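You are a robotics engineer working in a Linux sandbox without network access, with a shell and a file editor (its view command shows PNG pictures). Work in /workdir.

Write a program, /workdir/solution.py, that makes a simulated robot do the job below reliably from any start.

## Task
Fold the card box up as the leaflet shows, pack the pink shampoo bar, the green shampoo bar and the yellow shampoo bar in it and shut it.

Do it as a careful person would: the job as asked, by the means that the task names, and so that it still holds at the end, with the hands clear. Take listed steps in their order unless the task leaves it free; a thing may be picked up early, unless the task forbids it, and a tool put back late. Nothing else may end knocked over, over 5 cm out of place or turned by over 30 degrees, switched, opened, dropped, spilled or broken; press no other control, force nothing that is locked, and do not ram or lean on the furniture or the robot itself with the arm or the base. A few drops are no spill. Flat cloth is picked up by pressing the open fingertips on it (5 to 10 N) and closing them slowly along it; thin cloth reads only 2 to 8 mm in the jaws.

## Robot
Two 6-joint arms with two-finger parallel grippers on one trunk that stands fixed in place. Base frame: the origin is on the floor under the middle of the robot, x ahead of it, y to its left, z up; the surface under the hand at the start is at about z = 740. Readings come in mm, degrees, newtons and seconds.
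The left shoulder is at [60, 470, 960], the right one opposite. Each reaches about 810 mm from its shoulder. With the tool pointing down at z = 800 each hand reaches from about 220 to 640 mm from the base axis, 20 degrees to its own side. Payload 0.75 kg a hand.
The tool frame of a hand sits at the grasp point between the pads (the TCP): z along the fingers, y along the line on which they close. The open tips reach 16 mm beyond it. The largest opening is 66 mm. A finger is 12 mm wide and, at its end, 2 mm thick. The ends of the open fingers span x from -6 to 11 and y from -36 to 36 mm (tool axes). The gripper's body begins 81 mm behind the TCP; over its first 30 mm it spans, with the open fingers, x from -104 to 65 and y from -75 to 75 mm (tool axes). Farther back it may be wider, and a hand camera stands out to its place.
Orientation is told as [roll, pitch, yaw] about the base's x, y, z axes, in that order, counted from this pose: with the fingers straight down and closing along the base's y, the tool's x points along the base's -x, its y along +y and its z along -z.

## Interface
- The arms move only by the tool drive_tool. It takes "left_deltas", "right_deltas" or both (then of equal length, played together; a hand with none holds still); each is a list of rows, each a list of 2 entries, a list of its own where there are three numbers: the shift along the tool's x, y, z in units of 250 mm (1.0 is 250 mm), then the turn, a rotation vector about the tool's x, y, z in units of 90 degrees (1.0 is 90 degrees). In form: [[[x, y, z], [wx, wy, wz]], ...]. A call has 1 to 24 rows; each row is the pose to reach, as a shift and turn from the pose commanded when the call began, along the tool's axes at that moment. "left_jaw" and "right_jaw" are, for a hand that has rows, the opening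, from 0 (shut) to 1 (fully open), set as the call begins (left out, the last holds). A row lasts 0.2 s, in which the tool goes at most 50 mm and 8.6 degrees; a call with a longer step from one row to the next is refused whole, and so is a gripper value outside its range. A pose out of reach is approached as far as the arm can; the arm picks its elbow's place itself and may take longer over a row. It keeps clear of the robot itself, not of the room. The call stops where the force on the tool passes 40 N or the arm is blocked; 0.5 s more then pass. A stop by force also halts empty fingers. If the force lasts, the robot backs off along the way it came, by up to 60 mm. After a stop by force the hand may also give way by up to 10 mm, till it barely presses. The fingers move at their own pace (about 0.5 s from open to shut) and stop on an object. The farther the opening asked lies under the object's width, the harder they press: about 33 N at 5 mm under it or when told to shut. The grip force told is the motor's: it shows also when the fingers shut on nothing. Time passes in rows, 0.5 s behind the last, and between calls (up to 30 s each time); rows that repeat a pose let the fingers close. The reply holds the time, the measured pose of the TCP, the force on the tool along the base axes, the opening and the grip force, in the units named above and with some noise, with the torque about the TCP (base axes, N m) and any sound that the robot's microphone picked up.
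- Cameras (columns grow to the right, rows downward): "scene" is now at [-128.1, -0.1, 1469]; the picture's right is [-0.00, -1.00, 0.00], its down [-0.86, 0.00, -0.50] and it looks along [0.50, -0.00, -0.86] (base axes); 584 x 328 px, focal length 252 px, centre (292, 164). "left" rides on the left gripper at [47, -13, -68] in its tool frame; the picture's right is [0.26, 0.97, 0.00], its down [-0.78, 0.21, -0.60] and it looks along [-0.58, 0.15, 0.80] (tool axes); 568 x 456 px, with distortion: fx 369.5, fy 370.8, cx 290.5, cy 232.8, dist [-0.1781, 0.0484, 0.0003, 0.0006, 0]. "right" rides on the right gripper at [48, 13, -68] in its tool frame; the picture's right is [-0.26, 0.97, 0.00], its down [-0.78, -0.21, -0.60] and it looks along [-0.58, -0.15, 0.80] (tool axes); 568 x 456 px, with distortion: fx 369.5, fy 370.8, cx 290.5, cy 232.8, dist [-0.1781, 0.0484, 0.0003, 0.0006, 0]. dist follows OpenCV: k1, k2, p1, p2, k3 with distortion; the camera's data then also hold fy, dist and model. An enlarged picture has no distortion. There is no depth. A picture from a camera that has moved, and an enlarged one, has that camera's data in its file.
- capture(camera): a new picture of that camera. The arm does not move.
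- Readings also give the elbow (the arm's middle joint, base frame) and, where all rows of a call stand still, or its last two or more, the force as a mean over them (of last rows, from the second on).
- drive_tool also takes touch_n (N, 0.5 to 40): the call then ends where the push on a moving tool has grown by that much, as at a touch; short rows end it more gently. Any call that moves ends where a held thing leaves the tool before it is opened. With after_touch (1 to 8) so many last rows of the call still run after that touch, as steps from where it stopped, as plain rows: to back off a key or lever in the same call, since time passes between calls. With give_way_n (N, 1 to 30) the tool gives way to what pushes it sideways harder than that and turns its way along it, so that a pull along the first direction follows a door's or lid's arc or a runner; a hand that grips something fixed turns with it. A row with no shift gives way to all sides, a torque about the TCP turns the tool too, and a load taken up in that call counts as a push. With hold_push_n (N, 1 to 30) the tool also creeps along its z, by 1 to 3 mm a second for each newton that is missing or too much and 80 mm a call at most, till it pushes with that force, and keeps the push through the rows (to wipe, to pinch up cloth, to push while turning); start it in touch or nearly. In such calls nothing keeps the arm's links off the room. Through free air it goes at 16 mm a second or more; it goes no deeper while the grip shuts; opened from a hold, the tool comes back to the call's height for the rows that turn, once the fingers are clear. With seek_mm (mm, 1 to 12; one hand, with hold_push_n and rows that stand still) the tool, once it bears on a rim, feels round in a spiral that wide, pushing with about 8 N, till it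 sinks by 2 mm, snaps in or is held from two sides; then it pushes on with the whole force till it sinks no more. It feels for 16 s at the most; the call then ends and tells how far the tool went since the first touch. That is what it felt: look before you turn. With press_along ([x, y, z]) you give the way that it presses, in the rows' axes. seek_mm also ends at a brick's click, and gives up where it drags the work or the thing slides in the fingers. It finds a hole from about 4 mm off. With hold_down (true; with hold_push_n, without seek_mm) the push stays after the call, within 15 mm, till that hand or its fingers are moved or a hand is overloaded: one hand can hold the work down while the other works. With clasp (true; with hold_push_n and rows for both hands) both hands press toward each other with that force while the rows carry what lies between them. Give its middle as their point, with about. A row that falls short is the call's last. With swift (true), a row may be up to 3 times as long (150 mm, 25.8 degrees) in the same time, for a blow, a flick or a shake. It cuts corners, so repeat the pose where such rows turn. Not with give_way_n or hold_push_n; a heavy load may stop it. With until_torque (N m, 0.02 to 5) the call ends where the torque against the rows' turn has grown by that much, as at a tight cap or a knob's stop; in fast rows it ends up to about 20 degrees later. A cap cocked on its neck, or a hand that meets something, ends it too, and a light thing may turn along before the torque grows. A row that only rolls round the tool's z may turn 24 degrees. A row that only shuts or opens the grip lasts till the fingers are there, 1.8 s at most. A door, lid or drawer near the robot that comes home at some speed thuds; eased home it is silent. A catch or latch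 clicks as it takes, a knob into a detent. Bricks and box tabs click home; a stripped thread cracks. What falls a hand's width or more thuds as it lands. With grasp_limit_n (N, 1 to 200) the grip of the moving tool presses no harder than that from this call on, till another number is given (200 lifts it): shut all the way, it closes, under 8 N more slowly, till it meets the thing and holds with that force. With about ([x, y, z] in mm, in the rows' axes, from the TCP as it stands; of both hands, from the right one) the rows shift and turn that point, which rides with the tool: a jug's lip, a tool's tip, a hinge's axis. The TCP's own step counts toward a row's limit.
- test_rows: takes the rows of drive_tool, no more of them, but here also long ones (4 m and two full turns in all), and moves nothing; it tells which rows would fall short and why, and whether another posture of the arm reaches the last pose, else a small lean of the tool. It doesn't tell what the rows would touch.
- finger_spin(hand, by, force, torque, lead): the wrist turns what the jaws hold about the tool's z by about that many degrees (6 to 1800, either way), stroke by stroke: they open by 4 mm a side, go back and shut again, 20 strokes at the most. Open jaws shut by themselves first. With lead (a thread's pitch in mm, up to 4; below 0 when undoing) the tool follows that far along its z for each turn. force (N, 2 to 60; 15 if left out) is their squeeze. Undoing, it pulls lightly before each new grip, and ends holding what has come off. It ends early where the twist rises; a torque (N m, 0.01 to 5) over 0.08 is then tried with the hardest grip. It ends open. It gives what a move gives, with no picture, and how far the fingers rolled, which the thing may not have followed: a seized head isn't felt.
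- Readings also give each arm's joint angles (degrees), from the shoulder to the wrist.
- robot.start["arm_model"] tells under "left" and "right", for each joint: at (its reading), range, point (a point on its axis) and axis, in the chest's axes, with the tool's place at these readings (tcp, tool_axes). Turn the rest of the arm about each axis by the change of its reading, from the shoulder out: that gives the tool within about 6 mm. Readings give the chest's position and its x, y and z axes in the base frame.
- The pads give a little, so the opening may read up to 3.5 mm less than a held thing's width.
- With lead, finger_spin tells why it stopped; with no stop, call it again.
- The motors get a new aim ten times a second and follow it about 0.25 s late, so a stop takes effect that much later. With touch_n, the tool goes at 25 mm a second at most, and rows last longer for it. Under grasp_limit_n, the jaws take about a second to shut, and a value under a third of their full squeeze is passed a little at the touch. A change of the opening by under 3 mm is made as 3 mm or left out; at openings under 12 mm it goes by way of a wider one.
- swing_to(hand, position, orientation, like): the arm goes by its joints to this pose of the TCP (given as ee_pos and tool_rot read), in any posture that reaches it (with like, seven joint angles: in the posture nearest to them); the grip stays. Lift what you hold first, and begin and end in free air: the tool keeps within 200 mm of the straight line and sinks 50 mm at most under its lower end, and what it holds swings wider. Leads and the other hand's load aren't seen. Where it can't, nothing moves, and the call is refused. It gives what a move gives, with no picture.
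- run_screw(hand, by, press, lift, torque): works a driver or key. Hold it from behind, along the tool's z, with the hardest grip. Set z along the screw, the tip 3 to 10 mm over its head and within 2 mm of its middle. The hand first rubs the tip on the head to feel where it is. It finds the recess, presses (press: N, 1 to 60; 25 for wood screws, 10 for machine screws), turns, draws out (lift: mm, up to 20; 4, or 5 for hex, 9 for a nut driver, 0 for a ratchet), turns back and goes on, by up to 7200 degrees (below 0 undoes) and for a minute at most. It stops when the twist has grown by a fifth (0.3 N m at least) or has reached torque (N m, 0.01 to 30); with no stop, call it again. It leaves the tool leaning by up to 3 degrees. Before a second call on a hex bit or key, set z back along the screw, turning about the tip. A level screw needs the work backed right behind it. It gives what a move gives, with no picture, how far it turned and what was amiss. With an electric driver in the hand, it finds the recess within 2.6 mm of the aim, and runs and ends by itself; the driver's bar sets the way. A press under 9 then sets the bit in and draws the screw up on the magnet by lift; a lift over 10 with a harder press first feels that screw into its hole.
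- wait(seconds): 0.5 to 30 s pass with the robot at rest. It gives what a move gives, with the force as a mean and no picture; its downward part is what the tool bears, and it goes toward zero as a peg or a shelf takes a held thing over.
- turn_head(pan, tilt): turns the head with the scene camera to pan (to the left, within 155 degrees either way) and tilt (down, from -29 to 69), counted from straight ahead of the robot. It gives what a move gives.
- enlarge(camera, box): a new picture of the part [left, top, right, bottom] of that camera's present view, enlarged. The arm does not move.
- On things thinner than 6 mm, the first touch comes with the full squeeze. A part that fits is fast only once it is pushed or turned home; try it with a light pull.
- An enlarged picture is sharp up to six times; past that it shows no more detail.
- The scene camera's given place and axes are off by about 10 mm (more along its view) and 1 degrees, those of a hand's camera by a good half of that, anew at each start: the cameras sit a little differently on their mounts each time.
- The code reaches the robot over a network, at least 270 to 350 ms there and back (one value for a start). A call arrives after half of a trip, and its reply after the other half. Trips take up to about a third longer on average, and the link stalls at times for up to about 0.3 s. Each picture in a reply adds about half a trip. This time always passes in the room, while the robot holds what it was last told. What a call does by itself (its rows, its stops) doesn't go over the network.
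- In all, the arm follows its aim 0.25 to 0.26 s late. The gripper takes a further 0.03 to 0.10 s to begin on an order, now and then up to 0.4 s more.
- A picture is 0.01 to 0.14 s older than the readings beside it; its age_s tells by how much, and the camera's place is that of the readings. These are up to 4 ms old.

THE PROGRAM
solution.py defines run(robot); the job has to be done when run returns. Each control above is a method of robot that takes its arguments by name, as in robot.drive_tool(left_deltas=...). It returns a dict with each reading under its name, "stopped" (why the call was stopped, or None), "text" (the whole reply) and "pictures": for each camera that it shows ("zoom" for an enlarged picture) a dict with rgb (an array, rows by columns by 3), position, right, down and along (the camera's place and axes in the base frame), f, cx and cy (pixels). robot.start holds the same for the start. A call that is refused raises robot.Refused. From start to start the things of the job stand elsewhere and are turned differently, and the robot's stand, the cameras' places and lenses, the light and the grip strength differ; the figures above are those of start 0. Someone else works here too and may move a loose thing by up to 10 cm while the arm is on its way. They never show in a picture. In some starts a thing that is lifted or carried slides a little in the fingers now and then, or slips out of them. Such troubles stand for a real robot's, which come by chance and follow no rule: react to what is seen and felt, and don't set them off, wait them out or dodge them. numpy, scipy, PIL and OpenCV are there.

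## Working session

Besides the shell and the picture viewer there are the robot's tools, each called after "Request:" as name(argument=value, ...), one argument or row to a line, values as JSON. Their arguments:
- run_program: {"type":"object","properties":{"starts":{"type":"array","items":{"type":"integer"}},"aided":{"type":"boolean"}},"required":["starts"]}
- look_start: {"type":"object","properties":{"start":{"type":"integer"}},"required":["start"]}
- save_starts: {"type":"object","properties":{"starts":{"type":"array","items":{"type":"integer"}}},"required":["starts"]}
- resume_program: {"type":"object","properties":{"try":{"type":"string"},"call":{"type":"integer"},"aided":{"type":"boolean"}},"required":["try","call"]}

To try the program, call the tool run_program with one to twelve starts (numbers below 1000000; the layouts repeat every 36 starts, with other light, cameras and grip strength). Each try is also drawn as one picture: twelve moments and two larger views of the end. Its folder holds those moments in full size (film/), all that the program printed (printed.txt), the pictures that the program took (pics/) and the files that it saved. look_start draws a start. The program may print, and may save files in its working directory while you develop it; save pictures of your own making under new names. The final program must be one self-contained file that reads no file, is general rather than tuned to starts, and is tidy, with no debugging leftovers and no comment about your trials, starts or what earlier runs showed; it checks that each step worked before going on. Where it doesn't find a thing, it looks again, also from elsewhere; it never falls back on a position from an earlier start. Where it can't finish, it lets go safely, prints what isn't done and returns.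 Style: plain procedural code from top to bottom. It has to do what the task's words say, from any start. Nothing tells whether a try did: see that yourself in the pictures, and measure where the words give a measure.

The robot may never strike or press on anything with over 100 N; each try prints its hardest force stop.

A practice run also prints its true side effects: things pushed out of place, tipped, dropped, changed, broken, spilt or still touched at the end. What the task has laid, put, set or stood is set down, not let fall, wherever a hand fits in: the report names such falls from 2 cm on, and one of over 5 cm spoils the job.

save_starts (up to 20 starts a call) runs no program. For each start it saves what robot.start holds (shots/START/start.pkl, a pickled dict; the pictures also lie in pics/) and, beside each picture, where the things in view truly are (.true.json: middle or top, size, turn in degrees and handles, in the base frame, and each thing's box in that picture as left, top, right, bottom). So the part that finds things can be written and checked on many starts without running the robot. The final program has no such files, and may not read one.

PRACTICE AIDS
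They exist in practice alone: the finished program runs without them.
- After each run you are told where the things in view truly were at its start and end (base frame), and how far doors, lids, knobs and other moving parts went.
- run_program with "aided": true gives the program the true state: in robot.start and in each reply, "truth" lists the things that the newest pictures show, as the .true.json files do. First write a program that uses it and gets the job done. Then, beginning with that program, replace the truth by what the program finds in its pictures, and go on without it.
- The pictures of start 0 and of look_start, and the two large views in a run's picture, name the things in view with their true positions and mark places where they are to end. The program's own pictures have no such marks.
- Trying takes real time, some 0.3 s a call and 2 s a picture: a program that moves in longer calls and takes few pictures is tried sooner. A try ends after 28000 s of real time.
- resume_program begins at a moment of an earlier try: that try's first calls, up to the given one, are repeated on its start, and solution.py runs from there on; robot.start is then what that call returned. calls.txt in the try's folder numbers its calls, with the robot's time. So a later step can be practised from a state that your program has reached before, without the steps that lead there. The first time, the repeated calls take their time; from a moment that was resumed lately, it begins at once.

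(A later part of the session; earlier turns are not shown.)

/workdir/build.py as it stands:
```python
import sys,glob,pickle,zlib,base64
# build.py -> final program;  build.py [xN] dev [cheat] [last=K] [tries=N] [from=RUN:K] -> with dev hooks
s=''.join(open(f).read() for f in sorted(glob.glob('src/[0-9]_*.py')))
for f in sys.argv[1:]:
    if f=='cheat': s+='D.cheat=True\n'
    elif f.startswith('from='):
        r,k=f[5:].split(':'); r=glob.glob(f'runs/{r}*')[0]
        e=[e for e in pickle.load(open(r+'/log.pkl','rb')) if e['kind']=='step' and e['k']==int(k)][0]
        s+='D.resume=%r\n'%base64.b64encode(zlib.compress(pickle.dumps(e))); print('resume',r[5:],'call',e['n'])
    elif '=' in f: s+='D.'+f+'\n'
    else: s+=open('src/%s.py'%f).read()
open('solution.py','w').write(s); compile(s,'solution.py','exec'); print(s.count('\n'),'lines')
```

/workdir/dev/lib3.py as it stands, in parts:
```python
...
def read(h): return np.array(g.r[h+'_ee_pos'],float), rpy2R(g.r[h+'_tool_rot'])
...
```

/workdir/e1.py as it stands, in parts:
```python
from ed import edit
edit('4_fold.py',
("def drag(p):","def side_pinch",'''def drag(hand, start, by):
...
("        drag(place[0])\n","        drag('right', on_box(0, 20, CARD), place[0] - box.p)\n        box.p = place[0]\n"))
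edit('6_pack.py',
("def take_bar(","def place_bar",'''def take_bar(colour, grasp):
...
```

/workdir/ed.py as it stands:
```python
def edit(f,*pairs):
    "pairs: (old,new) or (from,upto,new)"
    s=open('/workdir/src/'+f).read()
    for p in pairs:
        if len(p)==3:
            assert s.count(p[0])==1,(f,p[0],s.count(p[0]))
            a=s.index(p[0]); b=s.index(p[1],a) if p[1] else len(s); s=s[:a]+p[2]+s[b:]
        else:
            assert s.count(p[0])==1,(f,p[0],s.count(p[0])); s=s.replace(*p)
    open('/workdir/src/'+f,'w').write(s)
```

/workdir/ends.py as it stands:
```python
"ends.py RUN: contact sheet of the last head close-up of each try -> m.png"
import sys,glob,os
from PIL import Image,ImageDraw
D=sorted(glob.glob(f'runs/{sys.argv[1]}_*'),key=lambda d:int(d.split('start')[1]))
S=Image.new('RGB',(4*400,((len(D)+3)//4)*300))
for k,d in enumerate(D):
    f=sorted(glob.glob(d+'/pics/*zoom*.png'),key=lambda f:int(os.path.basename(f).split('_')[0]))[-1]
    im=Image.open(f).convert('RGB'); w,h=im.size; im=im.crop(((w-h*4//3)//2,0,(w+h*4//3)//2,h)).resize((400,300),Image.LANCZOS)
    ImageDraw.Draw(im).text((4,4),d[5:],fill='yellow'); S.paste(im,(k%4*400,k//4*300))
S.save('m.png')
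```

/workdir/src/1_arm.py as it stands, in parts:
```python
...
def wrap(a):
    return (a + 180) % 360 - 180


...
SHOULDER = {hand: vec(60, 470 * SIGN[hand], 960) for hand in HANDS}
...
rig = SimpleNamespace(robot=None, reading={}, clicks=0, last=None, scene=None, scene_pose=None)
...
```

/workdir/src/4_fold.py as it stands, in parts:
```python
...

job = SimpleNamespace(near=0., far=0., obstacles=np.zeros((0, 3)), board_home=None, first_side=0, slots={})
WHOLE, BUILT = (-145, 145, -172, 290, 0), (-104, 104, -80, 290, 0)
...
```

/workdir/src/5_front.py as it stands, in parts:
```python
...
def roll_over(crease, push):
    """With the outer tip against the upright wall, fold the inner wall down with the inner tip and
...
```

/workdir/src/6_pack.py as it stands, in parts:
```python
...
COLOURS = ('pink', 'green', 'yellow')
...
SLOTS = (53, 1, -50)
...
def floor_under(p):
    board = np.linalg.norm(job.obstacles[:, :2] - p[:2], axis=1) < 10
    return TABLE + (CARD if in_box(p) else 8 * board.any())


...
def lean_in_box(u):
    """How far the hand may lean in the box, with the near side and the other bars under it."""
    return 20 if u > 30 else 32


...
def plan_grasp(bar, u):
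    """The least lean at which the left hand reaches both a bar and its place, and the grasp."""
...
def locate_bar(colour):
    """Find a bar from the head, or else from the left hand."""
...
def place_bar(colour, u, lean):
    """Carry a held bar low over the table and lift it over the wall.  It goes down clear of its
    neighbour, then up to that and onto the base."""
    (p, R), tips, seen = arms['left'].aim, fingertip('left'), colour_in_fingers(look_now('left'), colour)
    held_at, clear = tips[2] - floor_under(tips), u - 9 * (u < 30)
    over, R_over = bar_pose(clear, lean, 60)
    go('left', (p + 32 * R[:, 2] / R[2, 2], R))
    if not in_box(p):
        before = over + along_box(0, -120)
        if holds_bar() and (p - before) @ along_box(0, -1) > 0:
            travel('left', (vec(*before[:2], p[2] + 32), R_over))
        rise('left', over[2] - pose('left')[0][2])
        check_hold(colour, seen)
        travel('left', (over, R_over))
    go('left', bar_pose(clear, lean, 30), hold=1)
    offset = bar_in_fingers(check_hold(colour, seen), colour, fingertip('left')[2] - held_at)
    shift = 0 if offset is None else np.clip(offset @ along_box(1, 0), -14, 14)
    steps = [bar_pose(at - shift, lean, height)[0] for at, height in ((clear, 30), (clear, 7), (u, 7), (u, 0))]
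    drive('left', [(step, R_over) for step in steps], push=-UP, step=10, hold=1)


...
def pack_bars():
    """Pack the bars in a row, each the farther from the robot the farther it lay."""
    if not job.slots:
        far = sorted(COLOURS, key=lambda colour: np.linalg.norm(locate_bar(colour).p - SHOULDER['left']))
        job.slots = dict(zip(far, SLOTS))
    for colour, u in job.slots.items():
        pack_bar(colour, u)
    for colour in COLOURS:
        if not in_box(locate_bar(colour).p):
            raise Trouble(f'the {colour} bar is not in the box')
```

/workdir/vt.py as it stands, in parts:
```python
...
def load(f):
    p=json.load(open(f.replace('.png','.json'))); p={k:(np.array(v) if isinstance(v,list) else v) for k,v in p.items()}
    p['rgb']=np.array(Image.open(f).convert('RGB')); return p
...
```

View /workdir/m.png

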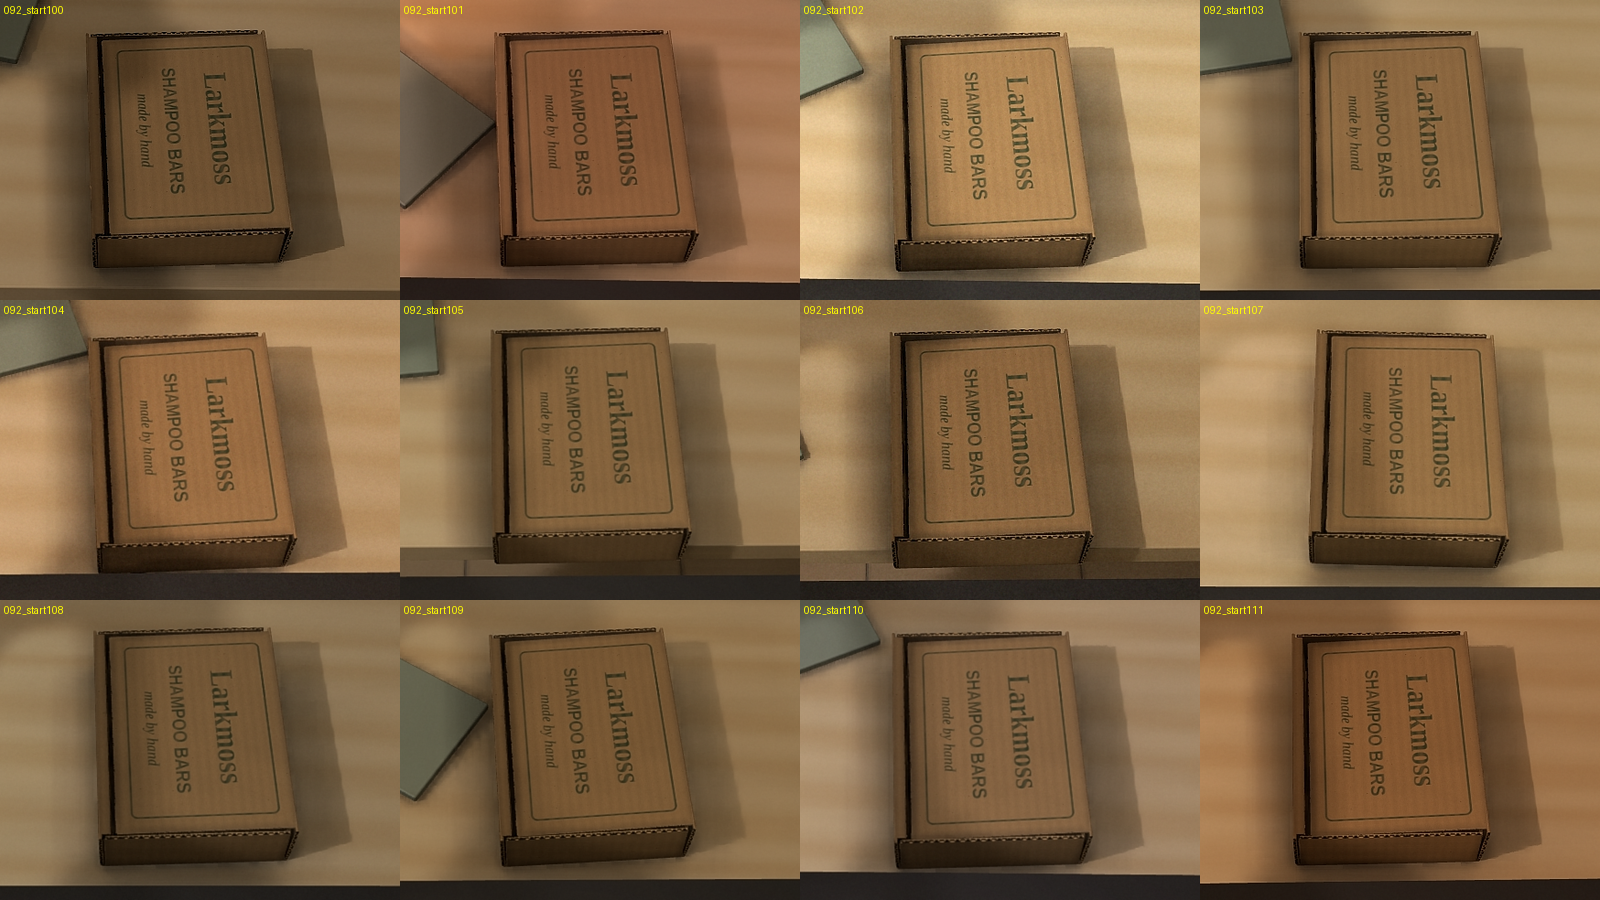

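```bash
cd /workdir; ls *.png | head -30
```

```text
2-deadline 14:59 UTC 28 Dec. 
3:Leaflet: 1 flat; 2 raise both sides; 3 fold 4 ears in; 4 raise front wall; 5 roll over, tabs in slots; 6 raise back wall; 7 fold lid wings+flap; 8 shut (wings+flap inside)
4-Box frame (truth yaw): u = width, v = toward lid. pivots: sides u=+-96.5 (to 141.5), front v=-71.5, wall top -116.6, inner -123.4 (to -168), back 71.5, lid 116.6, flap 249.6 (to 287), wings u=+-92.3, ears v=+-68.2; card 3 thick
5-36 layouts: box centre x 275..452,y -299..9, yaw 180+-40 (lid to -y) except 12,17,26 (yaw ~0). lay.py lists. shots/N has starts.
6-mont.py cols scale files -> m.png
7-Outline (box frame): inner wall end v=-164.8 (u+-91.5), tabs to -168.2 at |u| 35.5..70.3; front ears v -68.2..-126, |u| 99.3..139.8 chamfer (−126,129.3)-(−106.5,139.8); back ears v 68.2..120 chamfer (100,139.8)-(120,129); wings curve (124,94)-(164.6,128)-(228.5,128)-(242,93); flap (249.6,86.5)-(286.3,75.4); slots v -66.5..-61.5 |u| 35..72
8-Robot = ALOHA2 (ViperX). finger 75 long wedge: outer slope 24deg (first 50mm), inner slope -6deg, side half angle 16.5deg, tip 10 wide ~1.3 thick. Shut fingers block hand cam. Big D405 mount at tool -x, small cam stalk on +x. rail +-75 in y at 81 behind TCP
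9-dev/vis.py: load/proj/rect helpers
--
m.png
```

```bash
cd /workdir; export OMP_NUM_THREADS=1 OPENBLAS_NUM_THREADS=1; cat > /tmp/e.py <<'EOF'
from ed import edit
edit('4_fold.py',("first_side=0, slots={})","first_side=0, row=0)"))
edit('6_pack.py',
("held_at, clear = tips[2] - floor_under(tips), u - 9 * (u < 30)","held_at, clear = tips[2] - floor_under(tips), u - 9 * job.row * (colour != COLOURS[0])"),
('''    """Pack the bars in a row, each the farther from the robot the farther it lay."""
    if not job.slots:
        far = sorted(COLOURS, key=lambda colour: np.linalg.norm(locate_bar(colour).p - SHOULDER['left']))
        job.slots = dict(zip(far, SLOTS))
    for colour, u in job.slots.items():
''','''    """Pack the bars in a row.  It begins at the near side, unless the first bar can only be taken with
    more lean than there is room for at that end."""
    if not job.row:
        first, last = (plan_grasp(locate_bar(colour), SLOTS[0])[0] for colour in COLOURS[::2])
        job.row = 1 if first <= max(last, lean_in_box(SLOTS[0])) else -1
    for colour, u in zip(COLOURS, SLOTS[::job.row]):
'''))
EOF
python3 /tmp/e.py; grep -n "slots\|SLOTS" src/*.py mock.py | grep -v "^src/2_"; cat mock.py | head -70
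```

```text
src/5_front.py:86:    squeeze the two together, rocking the hand until the tabs are in their slots."""
src/5_front.py:144:        raise Trouble('the tabs are not in their slots')
src/5_front.py:208:    poses = [('left', bar_pose(u - 8, lean, height)) for u, lean in zip(SLOTS, (14, 26, 32)) for height in (0, 60)]
src/6_pack.py:11:SLOTS = (53, 1, -50)
src/6_pack.py:297:        first, last = (plan_grasp(locate_bar(colour), SLOTS[0])[0] for colour in COLOURS[::2])
src/6_pack.py:298:        job.row = 1 if first <= max(last, lean_in_box(SLOTS[0])) else -1
src/6_pack.py:299:    for colour, u in zip(COLOURS, SLOTS[::job.row]):
mock.py:79:    job.obstacles=np.vstack([np.c_[x.ravel(),y.ravel(),0*x.ravel()]@rot(UP*d['yaw']).T+(*d['centre'][:2],748)]+[k.p+BAR[1::2]@rot(UP*k.yaw).T+8*UP for k in S.bars.values()]); job.slots={}; job.board_home=None; S.board=[vec(*d['centre'][:2],748),d['yaw']]
"kinematic dry run of the whole job on the 36 layouts"
import vt,traceback
from vt import *
G=vt.__dict__; S=SimpleNamespace()
def things(s):
    T={}; B=[]
    for c in ('scene','left','right'):
        for t in json.load(open(f'shots/{s}/pics/000_{c}.true.json'))['things']:
            if t['name']=='shampoo bar':
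                if not any(np.allclose(t['centre'],b['centre'],atol=2) for b in B): B.append(t)
            else: T[t['name']]=t
    return T,B
def call(control,**a):
    for h in HANDS:
        if h+'_jaw' in a: S.w[h]=a[h+'_jaw']*OPEN
        if h+'_deltas' in a: S.t+=.2*len(a[h+'_deltas'])
    S.t+=.9; return {'stopped':None}
_plan=plan_rows
def plan_rows(hand,*a):
    rows=_plan(hand,*a); q0=arms[hand].q
    for _,(p,R),q,_ in rows:
        body=p+np.array([(0,75,-96),(0,-75,-96),(65,0,-81),(-65,0,-81)])@R.T
        if not np.all((body[:,0]>180)|(body[:,2]>850)): S.warn.add('plate@'+S.step)
        if np.abs(q-q0).max()>35: S.warn.add('jump%d@'%np.abs(q-q0).argmax()+S.step)
        q0=q
        hull=p+np.array([(x,y,z) for x in(-104,65) for y in(-75,75) for z in(-81,-111)]+[(0,0,16)])@R.T
        x,y,z=(p+np.vstack([HULL,[(0,36,16),(0,-36,16)]])@R.T).T; ys=332+50*max(0,np.ceil((S.ymax+15-332)/50)); dd=np.min([x-535,y-ys,862-z],axis=0).max()
        if dd>-12: S.shelf=max(S.shelf,dd)
        d=(hull-S.leaf[0])@S.leaf[1]
        if ((np.abs(d[:,0])<150)&(d[:,1]>(hull[:,2]-740)*.65)&(hull[:,2]<740+190)).any(): S.warn.add('leaflet@'+S.step)
    return rows
def width(h): return S.w[h] if S.w[h]>0 else S.hold
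def observe(*a):
    for names,o in box.unsure.items():
        n=names[0]; o=o.options
        if n=='front': box.angle.update(o[-1])
        elif n=='back': box.angle.update(o[-2] if 'flap' in names else dict(back=37,lid=0))
        elif n=='top': box.angle[n]=68 if o[-1][n]>60 else 14
        elif n=='flap': box.angle[n]=55
        elif n[0] in('side','wing'): a=box.angle[n]; box.angle[n]=18 if a<6 else 42 if a<30 else 88
    box.unsure={}; return True
_stroke=stroke
def stroke(c,length,angle,top,curl):
    S.hold=span(length,56-length if angle<6 else min(31,62-turned(angle,length,-1.5)[0]),angle,1); _stroke(c,length,angle,top,curl); S.hold=2
def find_bar(p,c,colour,foot=None):
    return SimpleNamespace(p=fingertip('left')-HOLD*UP,yaw=0) if foot else S.bars[colour]
_place=place_bar; _take=take_bar
def take_bar(*a): S.hold=50; return _take(*a)
def place_bar(colour,u,lean): _place(colour,u,lean); S.bars[colour].p=on_box(u,0,3); S.hold=2; S.out.append('l%d'%lean)
_choose=choose_place
def choose_place(wish,poses,room,yaws):
    v,pl=_choose(wish,poses,room,yaws)
    if pl and len(yaws)>1:
        i=intrusion(*pl,room); S.out.append(('.' if pl[0] is box.p else '%d,%d,%d'%(*pl[0][:2],pl[1]-180))+('!%d'%i if i>1 else ''))
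    return v,pl
_drag=drag
def drag(h,a,by):
    S.out.append('drag %d,%d'%tuple((a+by)[:2])); _drag(h,a,by)
    if S.step=='12': S.board[0]+=by
    for b in S.bars.values():
        if h=='left' and np.linalg.norm((b.p-a)[:2])<5: b.p=b.p+by
def find_board(q,near):
    job.obstacles=S.board[0]+BOARD@rot(UP*S.board[1]).T; w=rot(UP*S.board[1])[:,1]; return S.board[0].copy(),w*np.sign(w[1])
_shove=shove
def shove(h,a,by,down):
    S.out.append('shove %d,%d'%tuple(by[:2])); _shove(h,a,by,down)
    if h=='right':
        by=by-15*unit(by); S.board[0]+=by
        for b in S.bars.values(): b.p=b.p+by
G.update(find_board=find_board,shove=shove,colour_in_fingers=lambda *a:np.ones(3,bool),lid_angle=lambda c:80,is_shut=lambda:True,call=call,plan_rows=plan_rows,width=width,observe=observe,stroke=stroke,find_bar=find_bar,place_bar=place_bar,take_bar=take_bar,choose_place=choose_place,drag=drag,
```

```bash
cd /workdir; export OMP_NUM_THREADS=1 OPENBLAS_NUM_THREADS=1; sed -i 's/^SLOTS = (53, 1, -50)/SLOTS = (52, 1, -50)/' src/6_pack.py; sed -i 's/job.slots={}/job.row=0/' mock.py; sed -n 74,95p mock.py | cut -c1-330; cat vt.py | head -8; python3 build.py >/dev/null; cat > t31.py <<'EOF'
"t31.py: colours and leans per layout"
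from vt import *
import vt
for s in range(36):
    T=[]
    for c in ('scene','left','right'):
        im=np.array(Image.open(f'shots/{s}/pics/000_{c}.png').convert('RGB')).astype(float)
        for t in json.load(open(f'shots/{s}/pics/000_{c}.true.json'))['things']:
            if t['name']=='shampoo bar' and not any(np.allclose(t['centre'],b['centre'],atol=2) for b in T): T.append(t)
    print(s,[(round(t['centre'][0]),round(t['centre'][1]),round(t['yaw']),[k for k in t if k not in('name','centre','yaw','size','box')]) for t in T])
    if s>1: break
EOF
python3 t31.py
```

```text
    box.p,box.yaw,box.angle,box.unsure=vec(*b['centre'][:2],TABLE),b['yaw']%360,dict.fromkeys(NAMES,0.),{}
    for h in HANDS:
        a=arms[h]; a.aim=a.sent=(SHOULDER[h]+(250,0,70),DOWN); a.q=inverse(h,*a.aim)
    S.bars={c:SimpleNamespace(p=vec(*t['centre'][:2],748),yaw=t['yaw']) for c,t in zip(COLOURS,B)}
    P=np.array([t['centre'] for t in B]); d=T.get('drying board') or dict(centre=P.mean(0),yaw=heading(P[0]-P[2])+90,size=things(0)[0]['drying board']['size']); y,x=np.mgrid[-d['size'][1]/2:d['size'][1]/2+1:6,-d['size'][0]/2:d['size'][0]/2+1:6]
    job.obstacles=np.vstack([np.c_[x.ravel(),y.ravel(),0*x.ravel()]@rot(UP*d['yaw']).T+(*d['centre'][:2],748)]+[k.p+BAR[1::2]@rot(UP*k.yaw).T+8*UP for k in S.bars.values()]); job.row=0; job.board_home=None; S.board=[vec(*d['centre'][:2],748),d['yaw']]
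    x=corners(box.p,box.yaw)[:,0]; job.near,job.far=x.min(),max(512,x.max()+12)
    lf=T.get('box leaflet'); S.leaf=(vec(lf['centre'][0]-60,lf['centre'][1],0) if lf else vec(9e3,0,0),np.array([[0,1,0],[1,0,0],[0,0,1.]]))
    S.ymax=job.obstacles[:,1].max(); S.shelf=-99
    start='%d,%d,%d near %d far %d'%(*box.p[:2],box.yaw-180,job.near,job.far)
    try:
        for k,(what,step) in list(enumerate(STEPS))[1:]:
            S.step=str(k-1); S.out.append('|'); step()
        r='OK'
    except Trouble as e:
        r='FAIL %s %s'%(e,[f.name for f in traceback.extract_tb(e.__traceback__)[1:]])
    print(s,start,' '.join(S.out),r,'shelf %d'%S.shelf if S.shelf>-99 else '',*sorted(S.warn),flush=True)
"dev helpers: load the source parts into one namespace, load pictures, draw fits"
import json,pickle,glob,sys,time,os,re
import numpy as np
from PIL import Image
_src=''.join(open(f).read() for f in sorted(glob.glob('/workdir/src/[0-9]_*.py')))
exec(compile(_src,'src','exec'),globals())
warnings.simplefilter('ignore'); np.set_printoptions(precision=1,suppress=True,linewidth=200)
def load(f):
0 [(580, 182, 71, ['tilt', 'foot_top_z']), (499, 220, 57, ['tilt', 'foot_top_z']), (417, 258, 68, ['tilt', 'foot_top_z'])]
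1 [(459, 251, 154, ['tilt', 'foot_top_z']), (411, 175, 140, ['tilt', 'foot_top_z']), (363, 98, 151, ['tilt', 'foot_top_z'])]
2 [(470, 111, 32, ['tilt', 'foot_top_z']), (431, 192, 18, ['tilt', 'foot_top_z']), (391, 273, 29, ['tilt', 'foot_top_z'])]
```

```bash
cd /workdir; export OMP_NUM_THREADS=1 OPENBLAS_NUM_THREADS=1; python3 - <<'EOF'
s=open('mock.py').read()
s=s.replace("for c,t in zip(COLOURS,B)}","for c,t in zip(('green','yellow','pink'),sorted(B,key=lambda t:wrap(t['yaw']-B[0]['yaw'])))}")
s=s.replace("S.out.append('l%d'%lean)","S.out.append('l%d@%d'%(lean,u))")
open('mock.py','w').write(s)
EOF
timeout 570 python3 mock.py 2>&1 | awk -F'|' '{split($1,a," "); print a[1], $12, $13, $14}' | cut -c1-150
```

```text
0   
1   
2   
3   
4   
5   
6   
7   
8   
9   
10   
11   
12   
13   
14   
15   
16   
17   
18   
19   
20   
21   
22   
23   
24   
25   
26   
27   
28   
29   
30   
31   
32   
33   
34   
35   
```

```bash
cd /workdir; export OMP_NUM_THREADS=1 OPENBLAS_NUM_THREADS=1; timeout 570 python3 mock.py > /tmp/mock.txt 2>&1; python3 - <<'EOF'
import re
for l in open('/tmp/mock.txt'):
    print(l.split()[0],' '.join(re.findall(r'l\d+@-?\d+|OK.*|FAIL.*',l)))
EOF
```

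```text
0 FAIL the tabs are not in their slots ['roll_front'] 
1 FAIL the tabs are not in their slots ['roll_front'] 
2 FAIL the tabs are not in their slots ['roll_front'] 
3 FAIL the tabs are not in their slots ['roll_front'] 
4 FAIL the tabs are not in their slots ['roll_front'] 
5 FAIL the tabs are not in their slots ['roll_front'] 
6 FAIL the tabs are not in their slots ['roll_front'] 
7 FAIL the tabs are not in their slots ['roll_front'] 
8 FAIL the tabs are not in their slots ['roll_front'] 
9 FAIL the tabs are not in their slots ['roll_front'] 
10 FAIL the tabs are not in their slots ['roll_front'] 
11 FAIL the tabs are not in their slots ['roll_front'] 
12 FAIL the tabs are not in their slots ['roll_front'] 
13 FAIL the tabs are not in their slots ['roll_front'] 
14 FAIL the tabs are not in their slots ['roll_front'] 
15 FAIL the tabs are not in their slots ['roll_front']  jump5@1
16 FAIL the tabs are not in their slots ['roll_front'] 
17 FAIL the tabs are not in their slots ['roll_front'] 
18 FAIL the tabs are not in their slots ['roll_front'] 
19 FAIL the tabs are not in their slots ['roll_front'] 
20 FAIL the tabs are not in their slots ['roll_front']  jump5@1
21 FAIL the tabs are not in their slots ['roll_front'] 
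22 FAIL the tabs are not in their slots ['roll_front'] 
23 FAIL the tabs are not in their slots ['roll_front'] 
24 FAIL the tabs are not in their slots ['roll_front'] 
25 FAIL the tabs are not in their slots ['roll_front'] 
26 FAIL the tabs are not in their slots ['roll_front'] 
27 FAIL the tabs are not in their slots ['roll_front'] 
28 FAIL the tabs are not in their slots ['roll_front'] 
29 FAIL the tabs are not in their slots ['roll_front'] 
30 FAIL the tabs are not in their slots ['roll_front'] 
31 FAIL the tabs are not in their slots ['roll_front'] 
32 FAIL the tabs are not in their slots ['roll_front'] 
33 FAIL the tabs are not in their slots ['roll_front'] 
34 FAIL the tabs are not in their slots ['roll_front'] 
35 FAIL the tabs are not in their slots ['roll_front'] 
```

```bash
cd /workdir; export OMP_NUM_THREADS=1 OPENBLAS_NUM_THREADS=1; python3 - <<'EOF'
s=open('mock.py').read()
s=s.replace("_shove=shove\n","_roll=roll_over\ndef roll_over(*a): rig.clicks=0; _roll(*a); rig.clicks=2\nG['roll_over']=roll_over\n_shove=shove\n")
open('mock.py','w').write(s)
EOF
timeout 570 python3 mock.py > /tmp/mock.txt 2>&1; python3 - <<'EOF'
import re
for l in open('/tmp/mock.txt'):
    print(l.split()[0],' '.join(re.findall(r'l\d+@-?\d+|OK.*|FAIL.*',l)))
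EOF
```

```text
0 l4@52 l4@1 l20@-50 OK 
1 l0@52 l4@1 l20@-50 OK 
2 l0@52 l4@1 l20@-50 OK 
3 l0@52 l4@1 l20@-50 OK 
4 l0@52 l4@1 l20@-50 OK 
5 l0@52 l12@1 l32@-50 OK 
6 l0@52 l4@1 l20@-50 OK 
7 l24@-50 l4@1 l16@52 OK shelf -9 plate@10
8 l0@52 l4@1 l20@-50 OK 
9 l0@52 l4@1 l20@-50 OK 
10 l0@52 l4@1 l20@-50 OK 
11 l20@52 l4@1 l20@-50 OK shelf -6
12 l24@-50 l4@1 l0@52 OK 
13 l20@52 l4@1 l20@-50 OK 
14 l4@52 l4@1 l20@-50 OK 
15 l0@52 l12@1 l28@-50 OK  jump5@1
16 l0@52 l4@1 l20@-50 OK 
17 l20@52 l4@1 l20@-50 OK 
18 l0@52 l4@1 l20@-50 OK 
19 l0@52 l12@1 l28@-50 OK 
20 l0@52 l4@1 l20@-50 OK  jump5@1
21 l0@52 l4@1 l20@-50 OK 
22 l0@52 l4@1 l20@-50 OK 
23 l0@52 l4@1 l20@-50 OK 
24 l0@52 l4@1 l20@-50 OK 
25 l4@52 l4@1 l20@-50 OK 
26 l0@52 l4@1 l20@-50 OK 
27 l0@52 l4@1 l20@-50 OK 
28 l0@52 l16@1 l32@-50 OK shelf -8
29 l0@52 l12@1 l32@-50 OK 
30 l20@52 l4@1 l20@-50 OK 
31 l0@52 l12@1 l20@-50 OK 
32 l0@52 l4@1 l20@-50 OK 
33 l32@-50 l4@1 l0@52 OK 
34 l20@52 l4@1 l20@-50 OK shelf -6
35 l0@52 l4@1 l20@-50 OK 
```

```bash
cd /workdir; export OMP_NUM_THREADS=1 OPENBLAS_NUM_THREADS=1; sed "s/S.warn.add('plate@'+S.step)/S.warn.add('plate@'+S.step); print(hand,p.round(),R[:,2].round(2),body.round().tolist(),[f.name for f in traceback.extract_stack()][-7:-1])/" mock.py > /tmp/mock2.py; PYTHONPATH=. python3 /tmp/mock2.py 7 | cut -c1-330 | tail -12; python3 -c "
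import json
for c in ('scene','left'):
  for t in json.load(open(f'shots/7/pics/000_{c}.true.json'))['things']:
    if t['name'] in('shampoo bar','drying board'): print(t['name'],t['centre'],t['yaw'])"
```

```text
shampoo bar [560.0, 63.0, 759.0] 5.0
shampoo bar [561.0, 153.0, 759.0] -9.0
shampoo bar [562.0, 243.0, 759.0] 2.0
drying board [561.0, 153.0, 744.0] -1.0
shampoo bar [560.0, 63.0, 759.0] 5.0
shampoo bar [561.0, 153.0, 759.0] -9.0
shampoo bar [562.0, 243.0, 759.0] 2.0
drying board [561.0, 153.0, 744.0] -1.0Traceback (most recent call last):
  File "/tmp/mock2.py", line 2, in <module>
    import vt,traceback
  File "/workdir/vt.py", line 6, in <module>
    exec(compile(_src,'src','exec'),globals())
    ~~~~^^^^^^^^^^^^^^^^^^^^^^^^^^^^^^^^^^^^^^
  File "src", line 11, in <module>
ModuleNotFoundError: No module named 'cv2'
```

```bash
cd /workdir; export OMP_NUM_THREADS=1 OPENBLAS_NUM_THREADS=1; cp /tmp/mock2.py mock2.py; python3 mock2.py 7 | cut -c1-330 | tail -12; rm mock2.py
```

```text
left [265. -60. 787.] [ 0.3 -0.  -1. ] [[238.0, 15.0, 879.0], [238.0, -135.0, 879.0], [180.0, -60.0, 847.0], [305.0, -60.0, 882.0]] ['<module>', 'pack_bars', 'pack_bar', 'place_bar', 'place_bar', 'drive']
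left [265. -60. 779.] [ 0.3 -0.  -1. ] [[238.0, 15.0, 871.0], [238.0, -135.0, 871.0], [180.0, -60.0, 839.0], [305.0, -60.0, 875.0]] ['<module>', 'pack_bars', 'pack_bar', 'place_bar', 'place_bar', 'drive']
left [265. -60. 771.] [ 0.3 -0.  -1. ] [[238.0, 15.0, 864.0], [238.0, -135.0, 864.0], [180.0, -60.0, 831.0], [305.0, -60.0, 867.0]] ['<module>', 'pack_bars', 'pack_bar', 'place_bar', 'place_bar', 'drive']
7 339,-206,-20 near 140 far 518 | | | 390,-220,-10 | 370,-220,0 | . | 350,-90,0 | 370,-120,0 | 410,-90,0 | 380,-110,0 | 330,-60,0 | l24@-50 l4@1 l16@52 | | OK shelf -9 plate@10
```

```bash
cd /workdir; export OMP_NUM_THREADS=1 OPENBLAS_NUM_THREADS=1; cat > /tmp/e.py <<'EOF'
from ed import edit
edit('6_pack.py',("    return 20 if u > 30 else 32","    return 12 if u > 30 else 32"))
edit('5_front.py',("zip(SLOTS, (14, 26, 32))","zip(SLOTS, (12, 26, 32))"))
EOF
python3 /tmp/e.py; timeout 570 python3 mock.py > /tmp/mock.txt 2>&1; python3 - <<'EOF'
import re
print('; '.join(l.split()[0]+' '+' '.join(re.findall(r'l\d+@-?\d+|OK.*|FAIL.*',l)) for l in open('/tmp/mock.txt') if 'l0@52 l4@1 l20@-50 | | OK \n' not in l))
EOF
python3 build.py dev
```

```text
0 l4@52 l4@1 l20@-50 OK ; 5 l0@52 l12@1 l32@-50 OK ; 7 l24@-50 l4@1 l16@52 OK shelf -9; 11 l20@-50 l4@1 l0@52 OK shelf -6; 12 l24@-50 l4@1 l0@52 OK ; 13 l20@-50 l4@1 l0@52 OK ; 14 l4@52 l4@1 l20@-50 OK ; 15 l0@52 l12@1 l28@-50 OK  jump5@1; 17 l20@-50 l4@1 l0@52 OK ; 19 l0@52 l12@1 l28@-50 OK ; 20 l0@52 l4@1 l20@-50 OK  jump5@1; 25 l4@52 l4@1 l20@-50 OK ; 28 l0@52 l16@1 l32@-50 OK shelf -8; 29 l0@52 l12@1 l32@-50 OK ; 30 l20@-50 l4@1 l0@52 OK ; 31 l0@52 l12@1 l20@-50 OK ; 33 l32@-50 l4@1 l0@52 OK ; 34 l20@-50 l4@1 l0@52 OK shelf -6
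2099 lines
```

Request:
run_program(
  starts=[151,155,156,157,161,174,177,178,149,159,163,170],
  aided=true,
)

```text
start 151: the program ran to its end; ended at 1569 s after 712 calls; force stops 0; side effects: none; picture: runs/093_start151/film.png
truly, at the start (base frame, mm): card box middle [339.0, -207.0, 741.0], turned 160.0 degrees; shampoo bar middle [560.0, 63.0, 759.0], turned 5.0 degrees; card box inside top [338.0, -208.0, 743.0], turned 160.0 degrees; shampoo bar middle [561.0, 153.0, 759.0], turned -9.0 degrees; shampoo bar middle [562.0, 243.0, 759.0], turned 2.0 degrees; card box front wall middle [371.0, -118.0, 741.0], turned to -0.0 degrees (shut 90.0, open 0.0); card box wall top middle [380.0, -94.0, 741.0], turned to -0.0 degrees (shut 90.0, open 0.0); card box right side middle [227.0, -165.0, 741.0], turned to 0.0 degrees (shut 90.0, open 0.0); card box right front ear middle [261.0, -75.0, 741.0], turned to -0.0 degrees (shut 90.0, open 0.0); card box inner wall middle [389.0, -70.0, 741.0], turned to -0.0 degrees (shut 90.0, open 0.0); card box back wall middle [306.0, -295.0, 741.0], turned to -0.0 degrees (shut 90.0, open 0.0); card box left side middle [451.0, -248.0, 741.0], turned to 0.0 degrees (shut 90.0, open 0.0); card box left front ear middle [484.0, -157.0, 741.0], turned to -0.0 degrees (shut 90.0, open 0.0); drying board middle [561.0, 153.0, 744.0], turned -1.0 degrees; card box left back ear middle [418.0, -336.0, 741.0], turned to 0.0 degrees (shut 90.0, open 0.0); card box lid middle [275.0, -379.0, 741.0], turned to -0.0 degrees (shut 90.0, open 0.0)
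truly, at the end (base frame, mm): card box middle [333.0, -47.0, 741.0], turned -179.0 degrees; shampoo bar middle [383.0, -47.0, 754.0], turned 1.0 degrees; card box inside top [333.0, -49.0, 743.0], turned -179.0 degrees; shampoo bar middle [333.0, -47.0, 754.0], turned 1.0 degrees; shampoo bar middle [281.0, -47.0, 754.0], turned -90.0 degrees; card box back wall middle [334.0, -120.0, 764.0], turned to 87.4 degrees (shut 90.0, open 0.0); card box right back ear middle [263.0, -117.0, 764.0], turned to 89.4 degrees (shut 90.0, open 0.0)
truly, parts that move: card box front wall turns from 90 (shut) to 0 (open) degrees: -0 at the start, -2.6 to 90.6 on the way, 89.4 at the end; card box wall top turns from 90 (shut) to 0 (open) degrees: -0 at the start, -0.2 to 120.8 on the way, 95.1 at the end; card box right side turns from 90 (shut) to 0 (open) degrees: 0 at the start, 0 to 148.7 on the way, 89.8 at the end; card box right front ear turns from 90 (shut) to 0 (open) degrees: -0 at the start, -29.5 to 155.9 on the way, 89.6 at the end; card box inner wall turns from 90 (shut) to 0 (open) degrees: -0 at the start, -1.2 to 109 on the way, 84 at the end; card box back wall turns from 90 (shut) to 0 (open) degrees: -0 at the start, -0.7 to 90.6 on the way, 87.4 at the end; card box left side turns from 90 (shut) to 0 (open) degrees: 0 at the start, 0 to 148.8 on the way, 89.8 at the end; card box left front ear turns from 90 (shut) to 0 (open) degrees: -0 at the start, -28.2 to 155.9 on the way, 89.6 at the end
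The box is folded, packed and shut.

start 155: the program ran to its end; ended at 1669 s after 752 calls; force stops 0; side effects: none; picture: runs/093_start155/film.png
truly, at the start (base frame, mm): card box middle [411.0, -40.0, 741.0], turned -161.0 degrees; shampoo bar middle [530.0, 286.0, 759.0], turned 121.0 degrees; card box inside top [412.0, -41.0, 743.0], turned -161.0 degrees; shampoo bar middle [448.0, 248.0, 759.0], turned 107.0 degrees; shampoo bar middle [366.0, 210.0, 759.0], turned 118.0 degrees; card box front wall middle [380.0, 49.0, 741.0], turned to -0.0 degrees (shut 90.0, open 0.0); card box wall top middle [372.0, 74.0, 741.0], turned to -0.0 degrees (shut 90.0, open 0.0); card box right front ear middle [267.0, 13.0, 741.0], turned to -0.0 degrees (shut 90.0, open 0.0); card box right side middle [299.0, -78.0, 741.0], turned to 0.0 degrees (shut 90.0, open 0.0); card box inner wall middle [364.0, 98.0, 741.0], turned to 0.0 degrees (shut 90.0, open 0.0); card box back wall middle [442.0, -129.0, 741.0], turned to -0.0 degrees (shut 90.0, open 0.0); card box right back ear middle [329.0, -167.0, 741.0], turned to 0.0 degrees (shut 90.0, open 0.0); card box left front ear middle [492.0, 91.0, 741.0], turned to -0.0 degrees (shut 90.0, open 0.0); card box left side middle [524.0, -1.0, 741.0], turned to 0.0 degrees (shut 90.0, open 0.0); drying board middle [448.0, 248.0, 744.0], turned 115.0 degrees; card box left back ear middle [554.0, -89.0, 741.0], turned to 0.0 degrees (shut 90.0, open 0.0)
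truly, at the end (base frame, mm): card box middle [329.0, -52.0, 741.0], turned -179.0 degrees; shampoo bar middle [377.0, -51.0, 754.0], turned 91.0 degrees; card box inside top [329.0, -54.0, 743.0], turned -179.0 degrees; shampoo bar middle [327.0, -53.0, 754.0], turned -179.0 degrees; shampoo bar middle [276.0, -54.0, 754.0], turned -178.0 degrees; drying board middle [448.0, 248.0, 744.0], turned 115.0 degrees; card box back wall middle [331.0, -125.0, 764.0], turned to 87.4 degrees (shut 90.0, open 0.0); card box right back ear middle [259.0, -122.0, 764.0], turned to 89.4 degrees (shut 90.0, open 0.0); card box left back ear middle [402.0, -119.0, 764.0], turned to 89.4 degrees (shut 90.0, open 0.0)
truly, parts that move: card box front wall turns from 90 (shut) to 0 (open) degrees: -0 at the start, -2.2 to 90.8 on the way, 89.4 at the end; card box wall top turns from 90 (shut) to 0 (open) degrees: -0 at the start, -0.2 to 118.8 on the way, 93.7 at the end; card box right front ear turns from 90 (shut) to 0 (open) degrees: -0 at the start, -27.2 to 155.8 on the way, 89.6 at the end; card box right side turns from 90 (shut) to 0 (open) degrees: 0 at the start, 0 to 146.8 on the way, 89.7 at the end; card box inner wall turns from 90 (shut) to 0 (open) degrees: 0 at the start, -1.3 to 108.5 on the way, 85.4 at the end; card box back wall turns from 90 (shut) to 0 (open) degrees: -0 at the start, -0.7 to 90.6 on the way, 87.4 at the end; card box right back ear turns from 90 (shut) to 0 (open) degrees: 0 at the start, -27.5 to 161.2 on the way, 89.4 at the end; card box left front ear turns from 90 (shut) to 0 (open) degrees: -0 at the start, -24.7 to 156.1 on the way, 89.6 at the end
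The box is folded, packed and shut.

start 156: the program ran to its end; ended at 1715 s after 745 calls; force stops 0; side effects: none; picture: runs/093_start156/film.png
truly, at the start (base frame, mm): card box middle [361.0, -182.0, 741.0], turned -24.0 degrees; shampoo bar middle [525.0, 230.0, 759.0], turned 106.0 degrees; card box inside top [361.0, -180.0, 743.0], turned -24.0 degrees; shampoo bar middle [436.0, 215.0, 759.0], turned 92.0 degrees; shampoo bar middle [347.0, 200.0, 759.0], turned 103.0 degrees; card box back wall middle [399.0, -96.0, 741.0], turned to -0.0 degrees (shut 90.0, open 0.0); card box left side middle [252.0, -134.0, 741.0], turned to 0.0 degrees (shut 90.0, open 0.0); card box left back ear middle [290.0, -48.0, 741.0], turned to 0.0 degrees (shut 90.0, open 0.0); card box left lid wing middle [336.0, 32.0, 741.0], turned to 0.0 degrees (shut 90.0, open 0.0); card box front wall middle [323.0, -268.0, 741.0], turned to -0.0 degrees (shut 90.0, open 0.0); card box lid middle [435.0, -14.0, 741.0], turned to 0.0 degrees (shut 90.0, open 0.0); card box left front ear middle [213.0, -222.0, 741.0], turned to -0.0 degrees (shut 90.0, open 0.0); drying board middle [436.0, 215.0, 744.0], turned 100.0 degrees; card box wall top middle [312.0, -292.0, 741.0], turned to -0.0 degrees (shut 90.0, open 0.0); card box right side middle [470.0, -230.0, 741.0], turned to 0.0 degrees (shut 90.0, open 0.0); card box right back ear middle [507.0, -144.0, 741.0], turned to 0.0 degrees (shut 90.0, open 0.0)
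truly, at the end (base frame, mm): card box middle [338.0, -61.0, 741.0], turned -178.0 degrees; shampoo bar middle [389.0, -57.0, 754.0], turned 92.0 degrees; card box inside top [338.0, -63.0, 743.0], turned -178.0 degrees; shampoo bar middle [337.0, -59.0, 754.0], turned 92.0 degrees; shampoo bar middle [287.0, -63.0, 754.0], turned -178.0 degrees; drying board middle [436.0, 215.0, 744.0], turned 100.0 degrees; card box back wall middle [340.0, -133.0, 764.0], turned to 87.3 degrees (shut 90.0, open 0.0); card box right back ear middle [269.0, -131.0, 764.0], turned to 90.5 degrees (shut 90.0, open 0.0); card box left back ear middle [411.0, -127.0, 764.0], turned to 90.5 degrees (shut 90.0, open 0.0)
truly, parts that move: card box back wall turns from 90 (shut) to 0 (open) degrees: -0 at the start, -0.6 to 90.9 on the way, 87.3 at the end; card box left side turns from 90 (shut) to 0 (open) degrees: 0 at the start, 0 to 143.3 on the way, 89.7 at the end; card box left back ear turns from 90 (shut) to 0 (open) degrees: 0 at the start, -15.1 to 160.6 on the way, 90.5 at the end; card box left lid wing turns from 90 (shut) to 0 (open) degrees: 0 at the start, 0 to 161.1 on the way, 94.6 at the end; card box front wall turns from 90 (shut) to 0 (open) degrees: -0 at the start, -1.5 to 91 on the way, 89.3 at the end; card box lid turns from 90 (shut) to 0 (open) degrees: 0 at the start, -0.9 to 93.1 on the way, 93.1 at the end; card box left front ear turns from 90 (shut) to 0 (open) degrees: -0 at the start, -14.8 to 156.4 on the way, 89.6 at the end; card box wall top turns from 90 (shut) to 0 (open) degrees: -0 at the start, -0.2 to 117.3 on the way, 87.8 at the end
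The box is folded, packed and shut.

start 157: the program ran to its end; ended at 1556 s after 722 calls; force stops 0; side effects: none; picture: runs/093_start157/film.png
truly, at the start (base frame, mm): card box middle [353.0, -141.0, 741.0], turned 150.0 degrees; shampoo bar middle [577.0, 248.0, 759.0], turned 120.0 degrees; card box inside top [352.0, -143.0, 743.0], turned 150.0 degrees; shampoo bar middle [495.0, 212.0, 759.0], turned 106.0 degrees; shampoo bar middle [413.0, 175.0, 759.0], turned 117.0 degrees; drying board middle [495.0, 212.0, 744.0], turned 114.0 degrees; card box right side middle [250.0, -82.0, 741.0], turned to 0.0 degrees (shut 90.0, open 0.0); card box front wall middle [401.0, -60.0, 741.0], turned to -0.0 degrees (shut 90.0, open 0.0); card box back wall middle [306.0, -223.0, 741.0], turned to -0.0 degrees (shut 90.0, open 0.0); card box wall top middle [414.0, -38.0, 741.0], turned to -0.0 degrees (shut 90.0, open 0.0); card box right front ear middle [299.0, 2.0, 741.0], turned to -0.0 degrees (shut 90.0, open 0.0); card box inner wall middle [426.0, -16.0, 741.0], turned to -0.0 degrees (shut 90.0, open 0.0); card box left side middle [456.0, -201.0, 741.0], turned to 0.0 degrees (shut 90.0, open 0.0); card box left front ear middle [505.0, -118.0, 741.0], turned to -0.0 degrees (shut 90.0, open 0.0); card box left back ear middle [409.0, -282.0, 741.0], turned to 0.0 degrees (shut 90.0, open 0.0); card box lid middle [261.0, -300.0, 741.0], turned to -0.0 degrees (shut 90.0, open 0.0)
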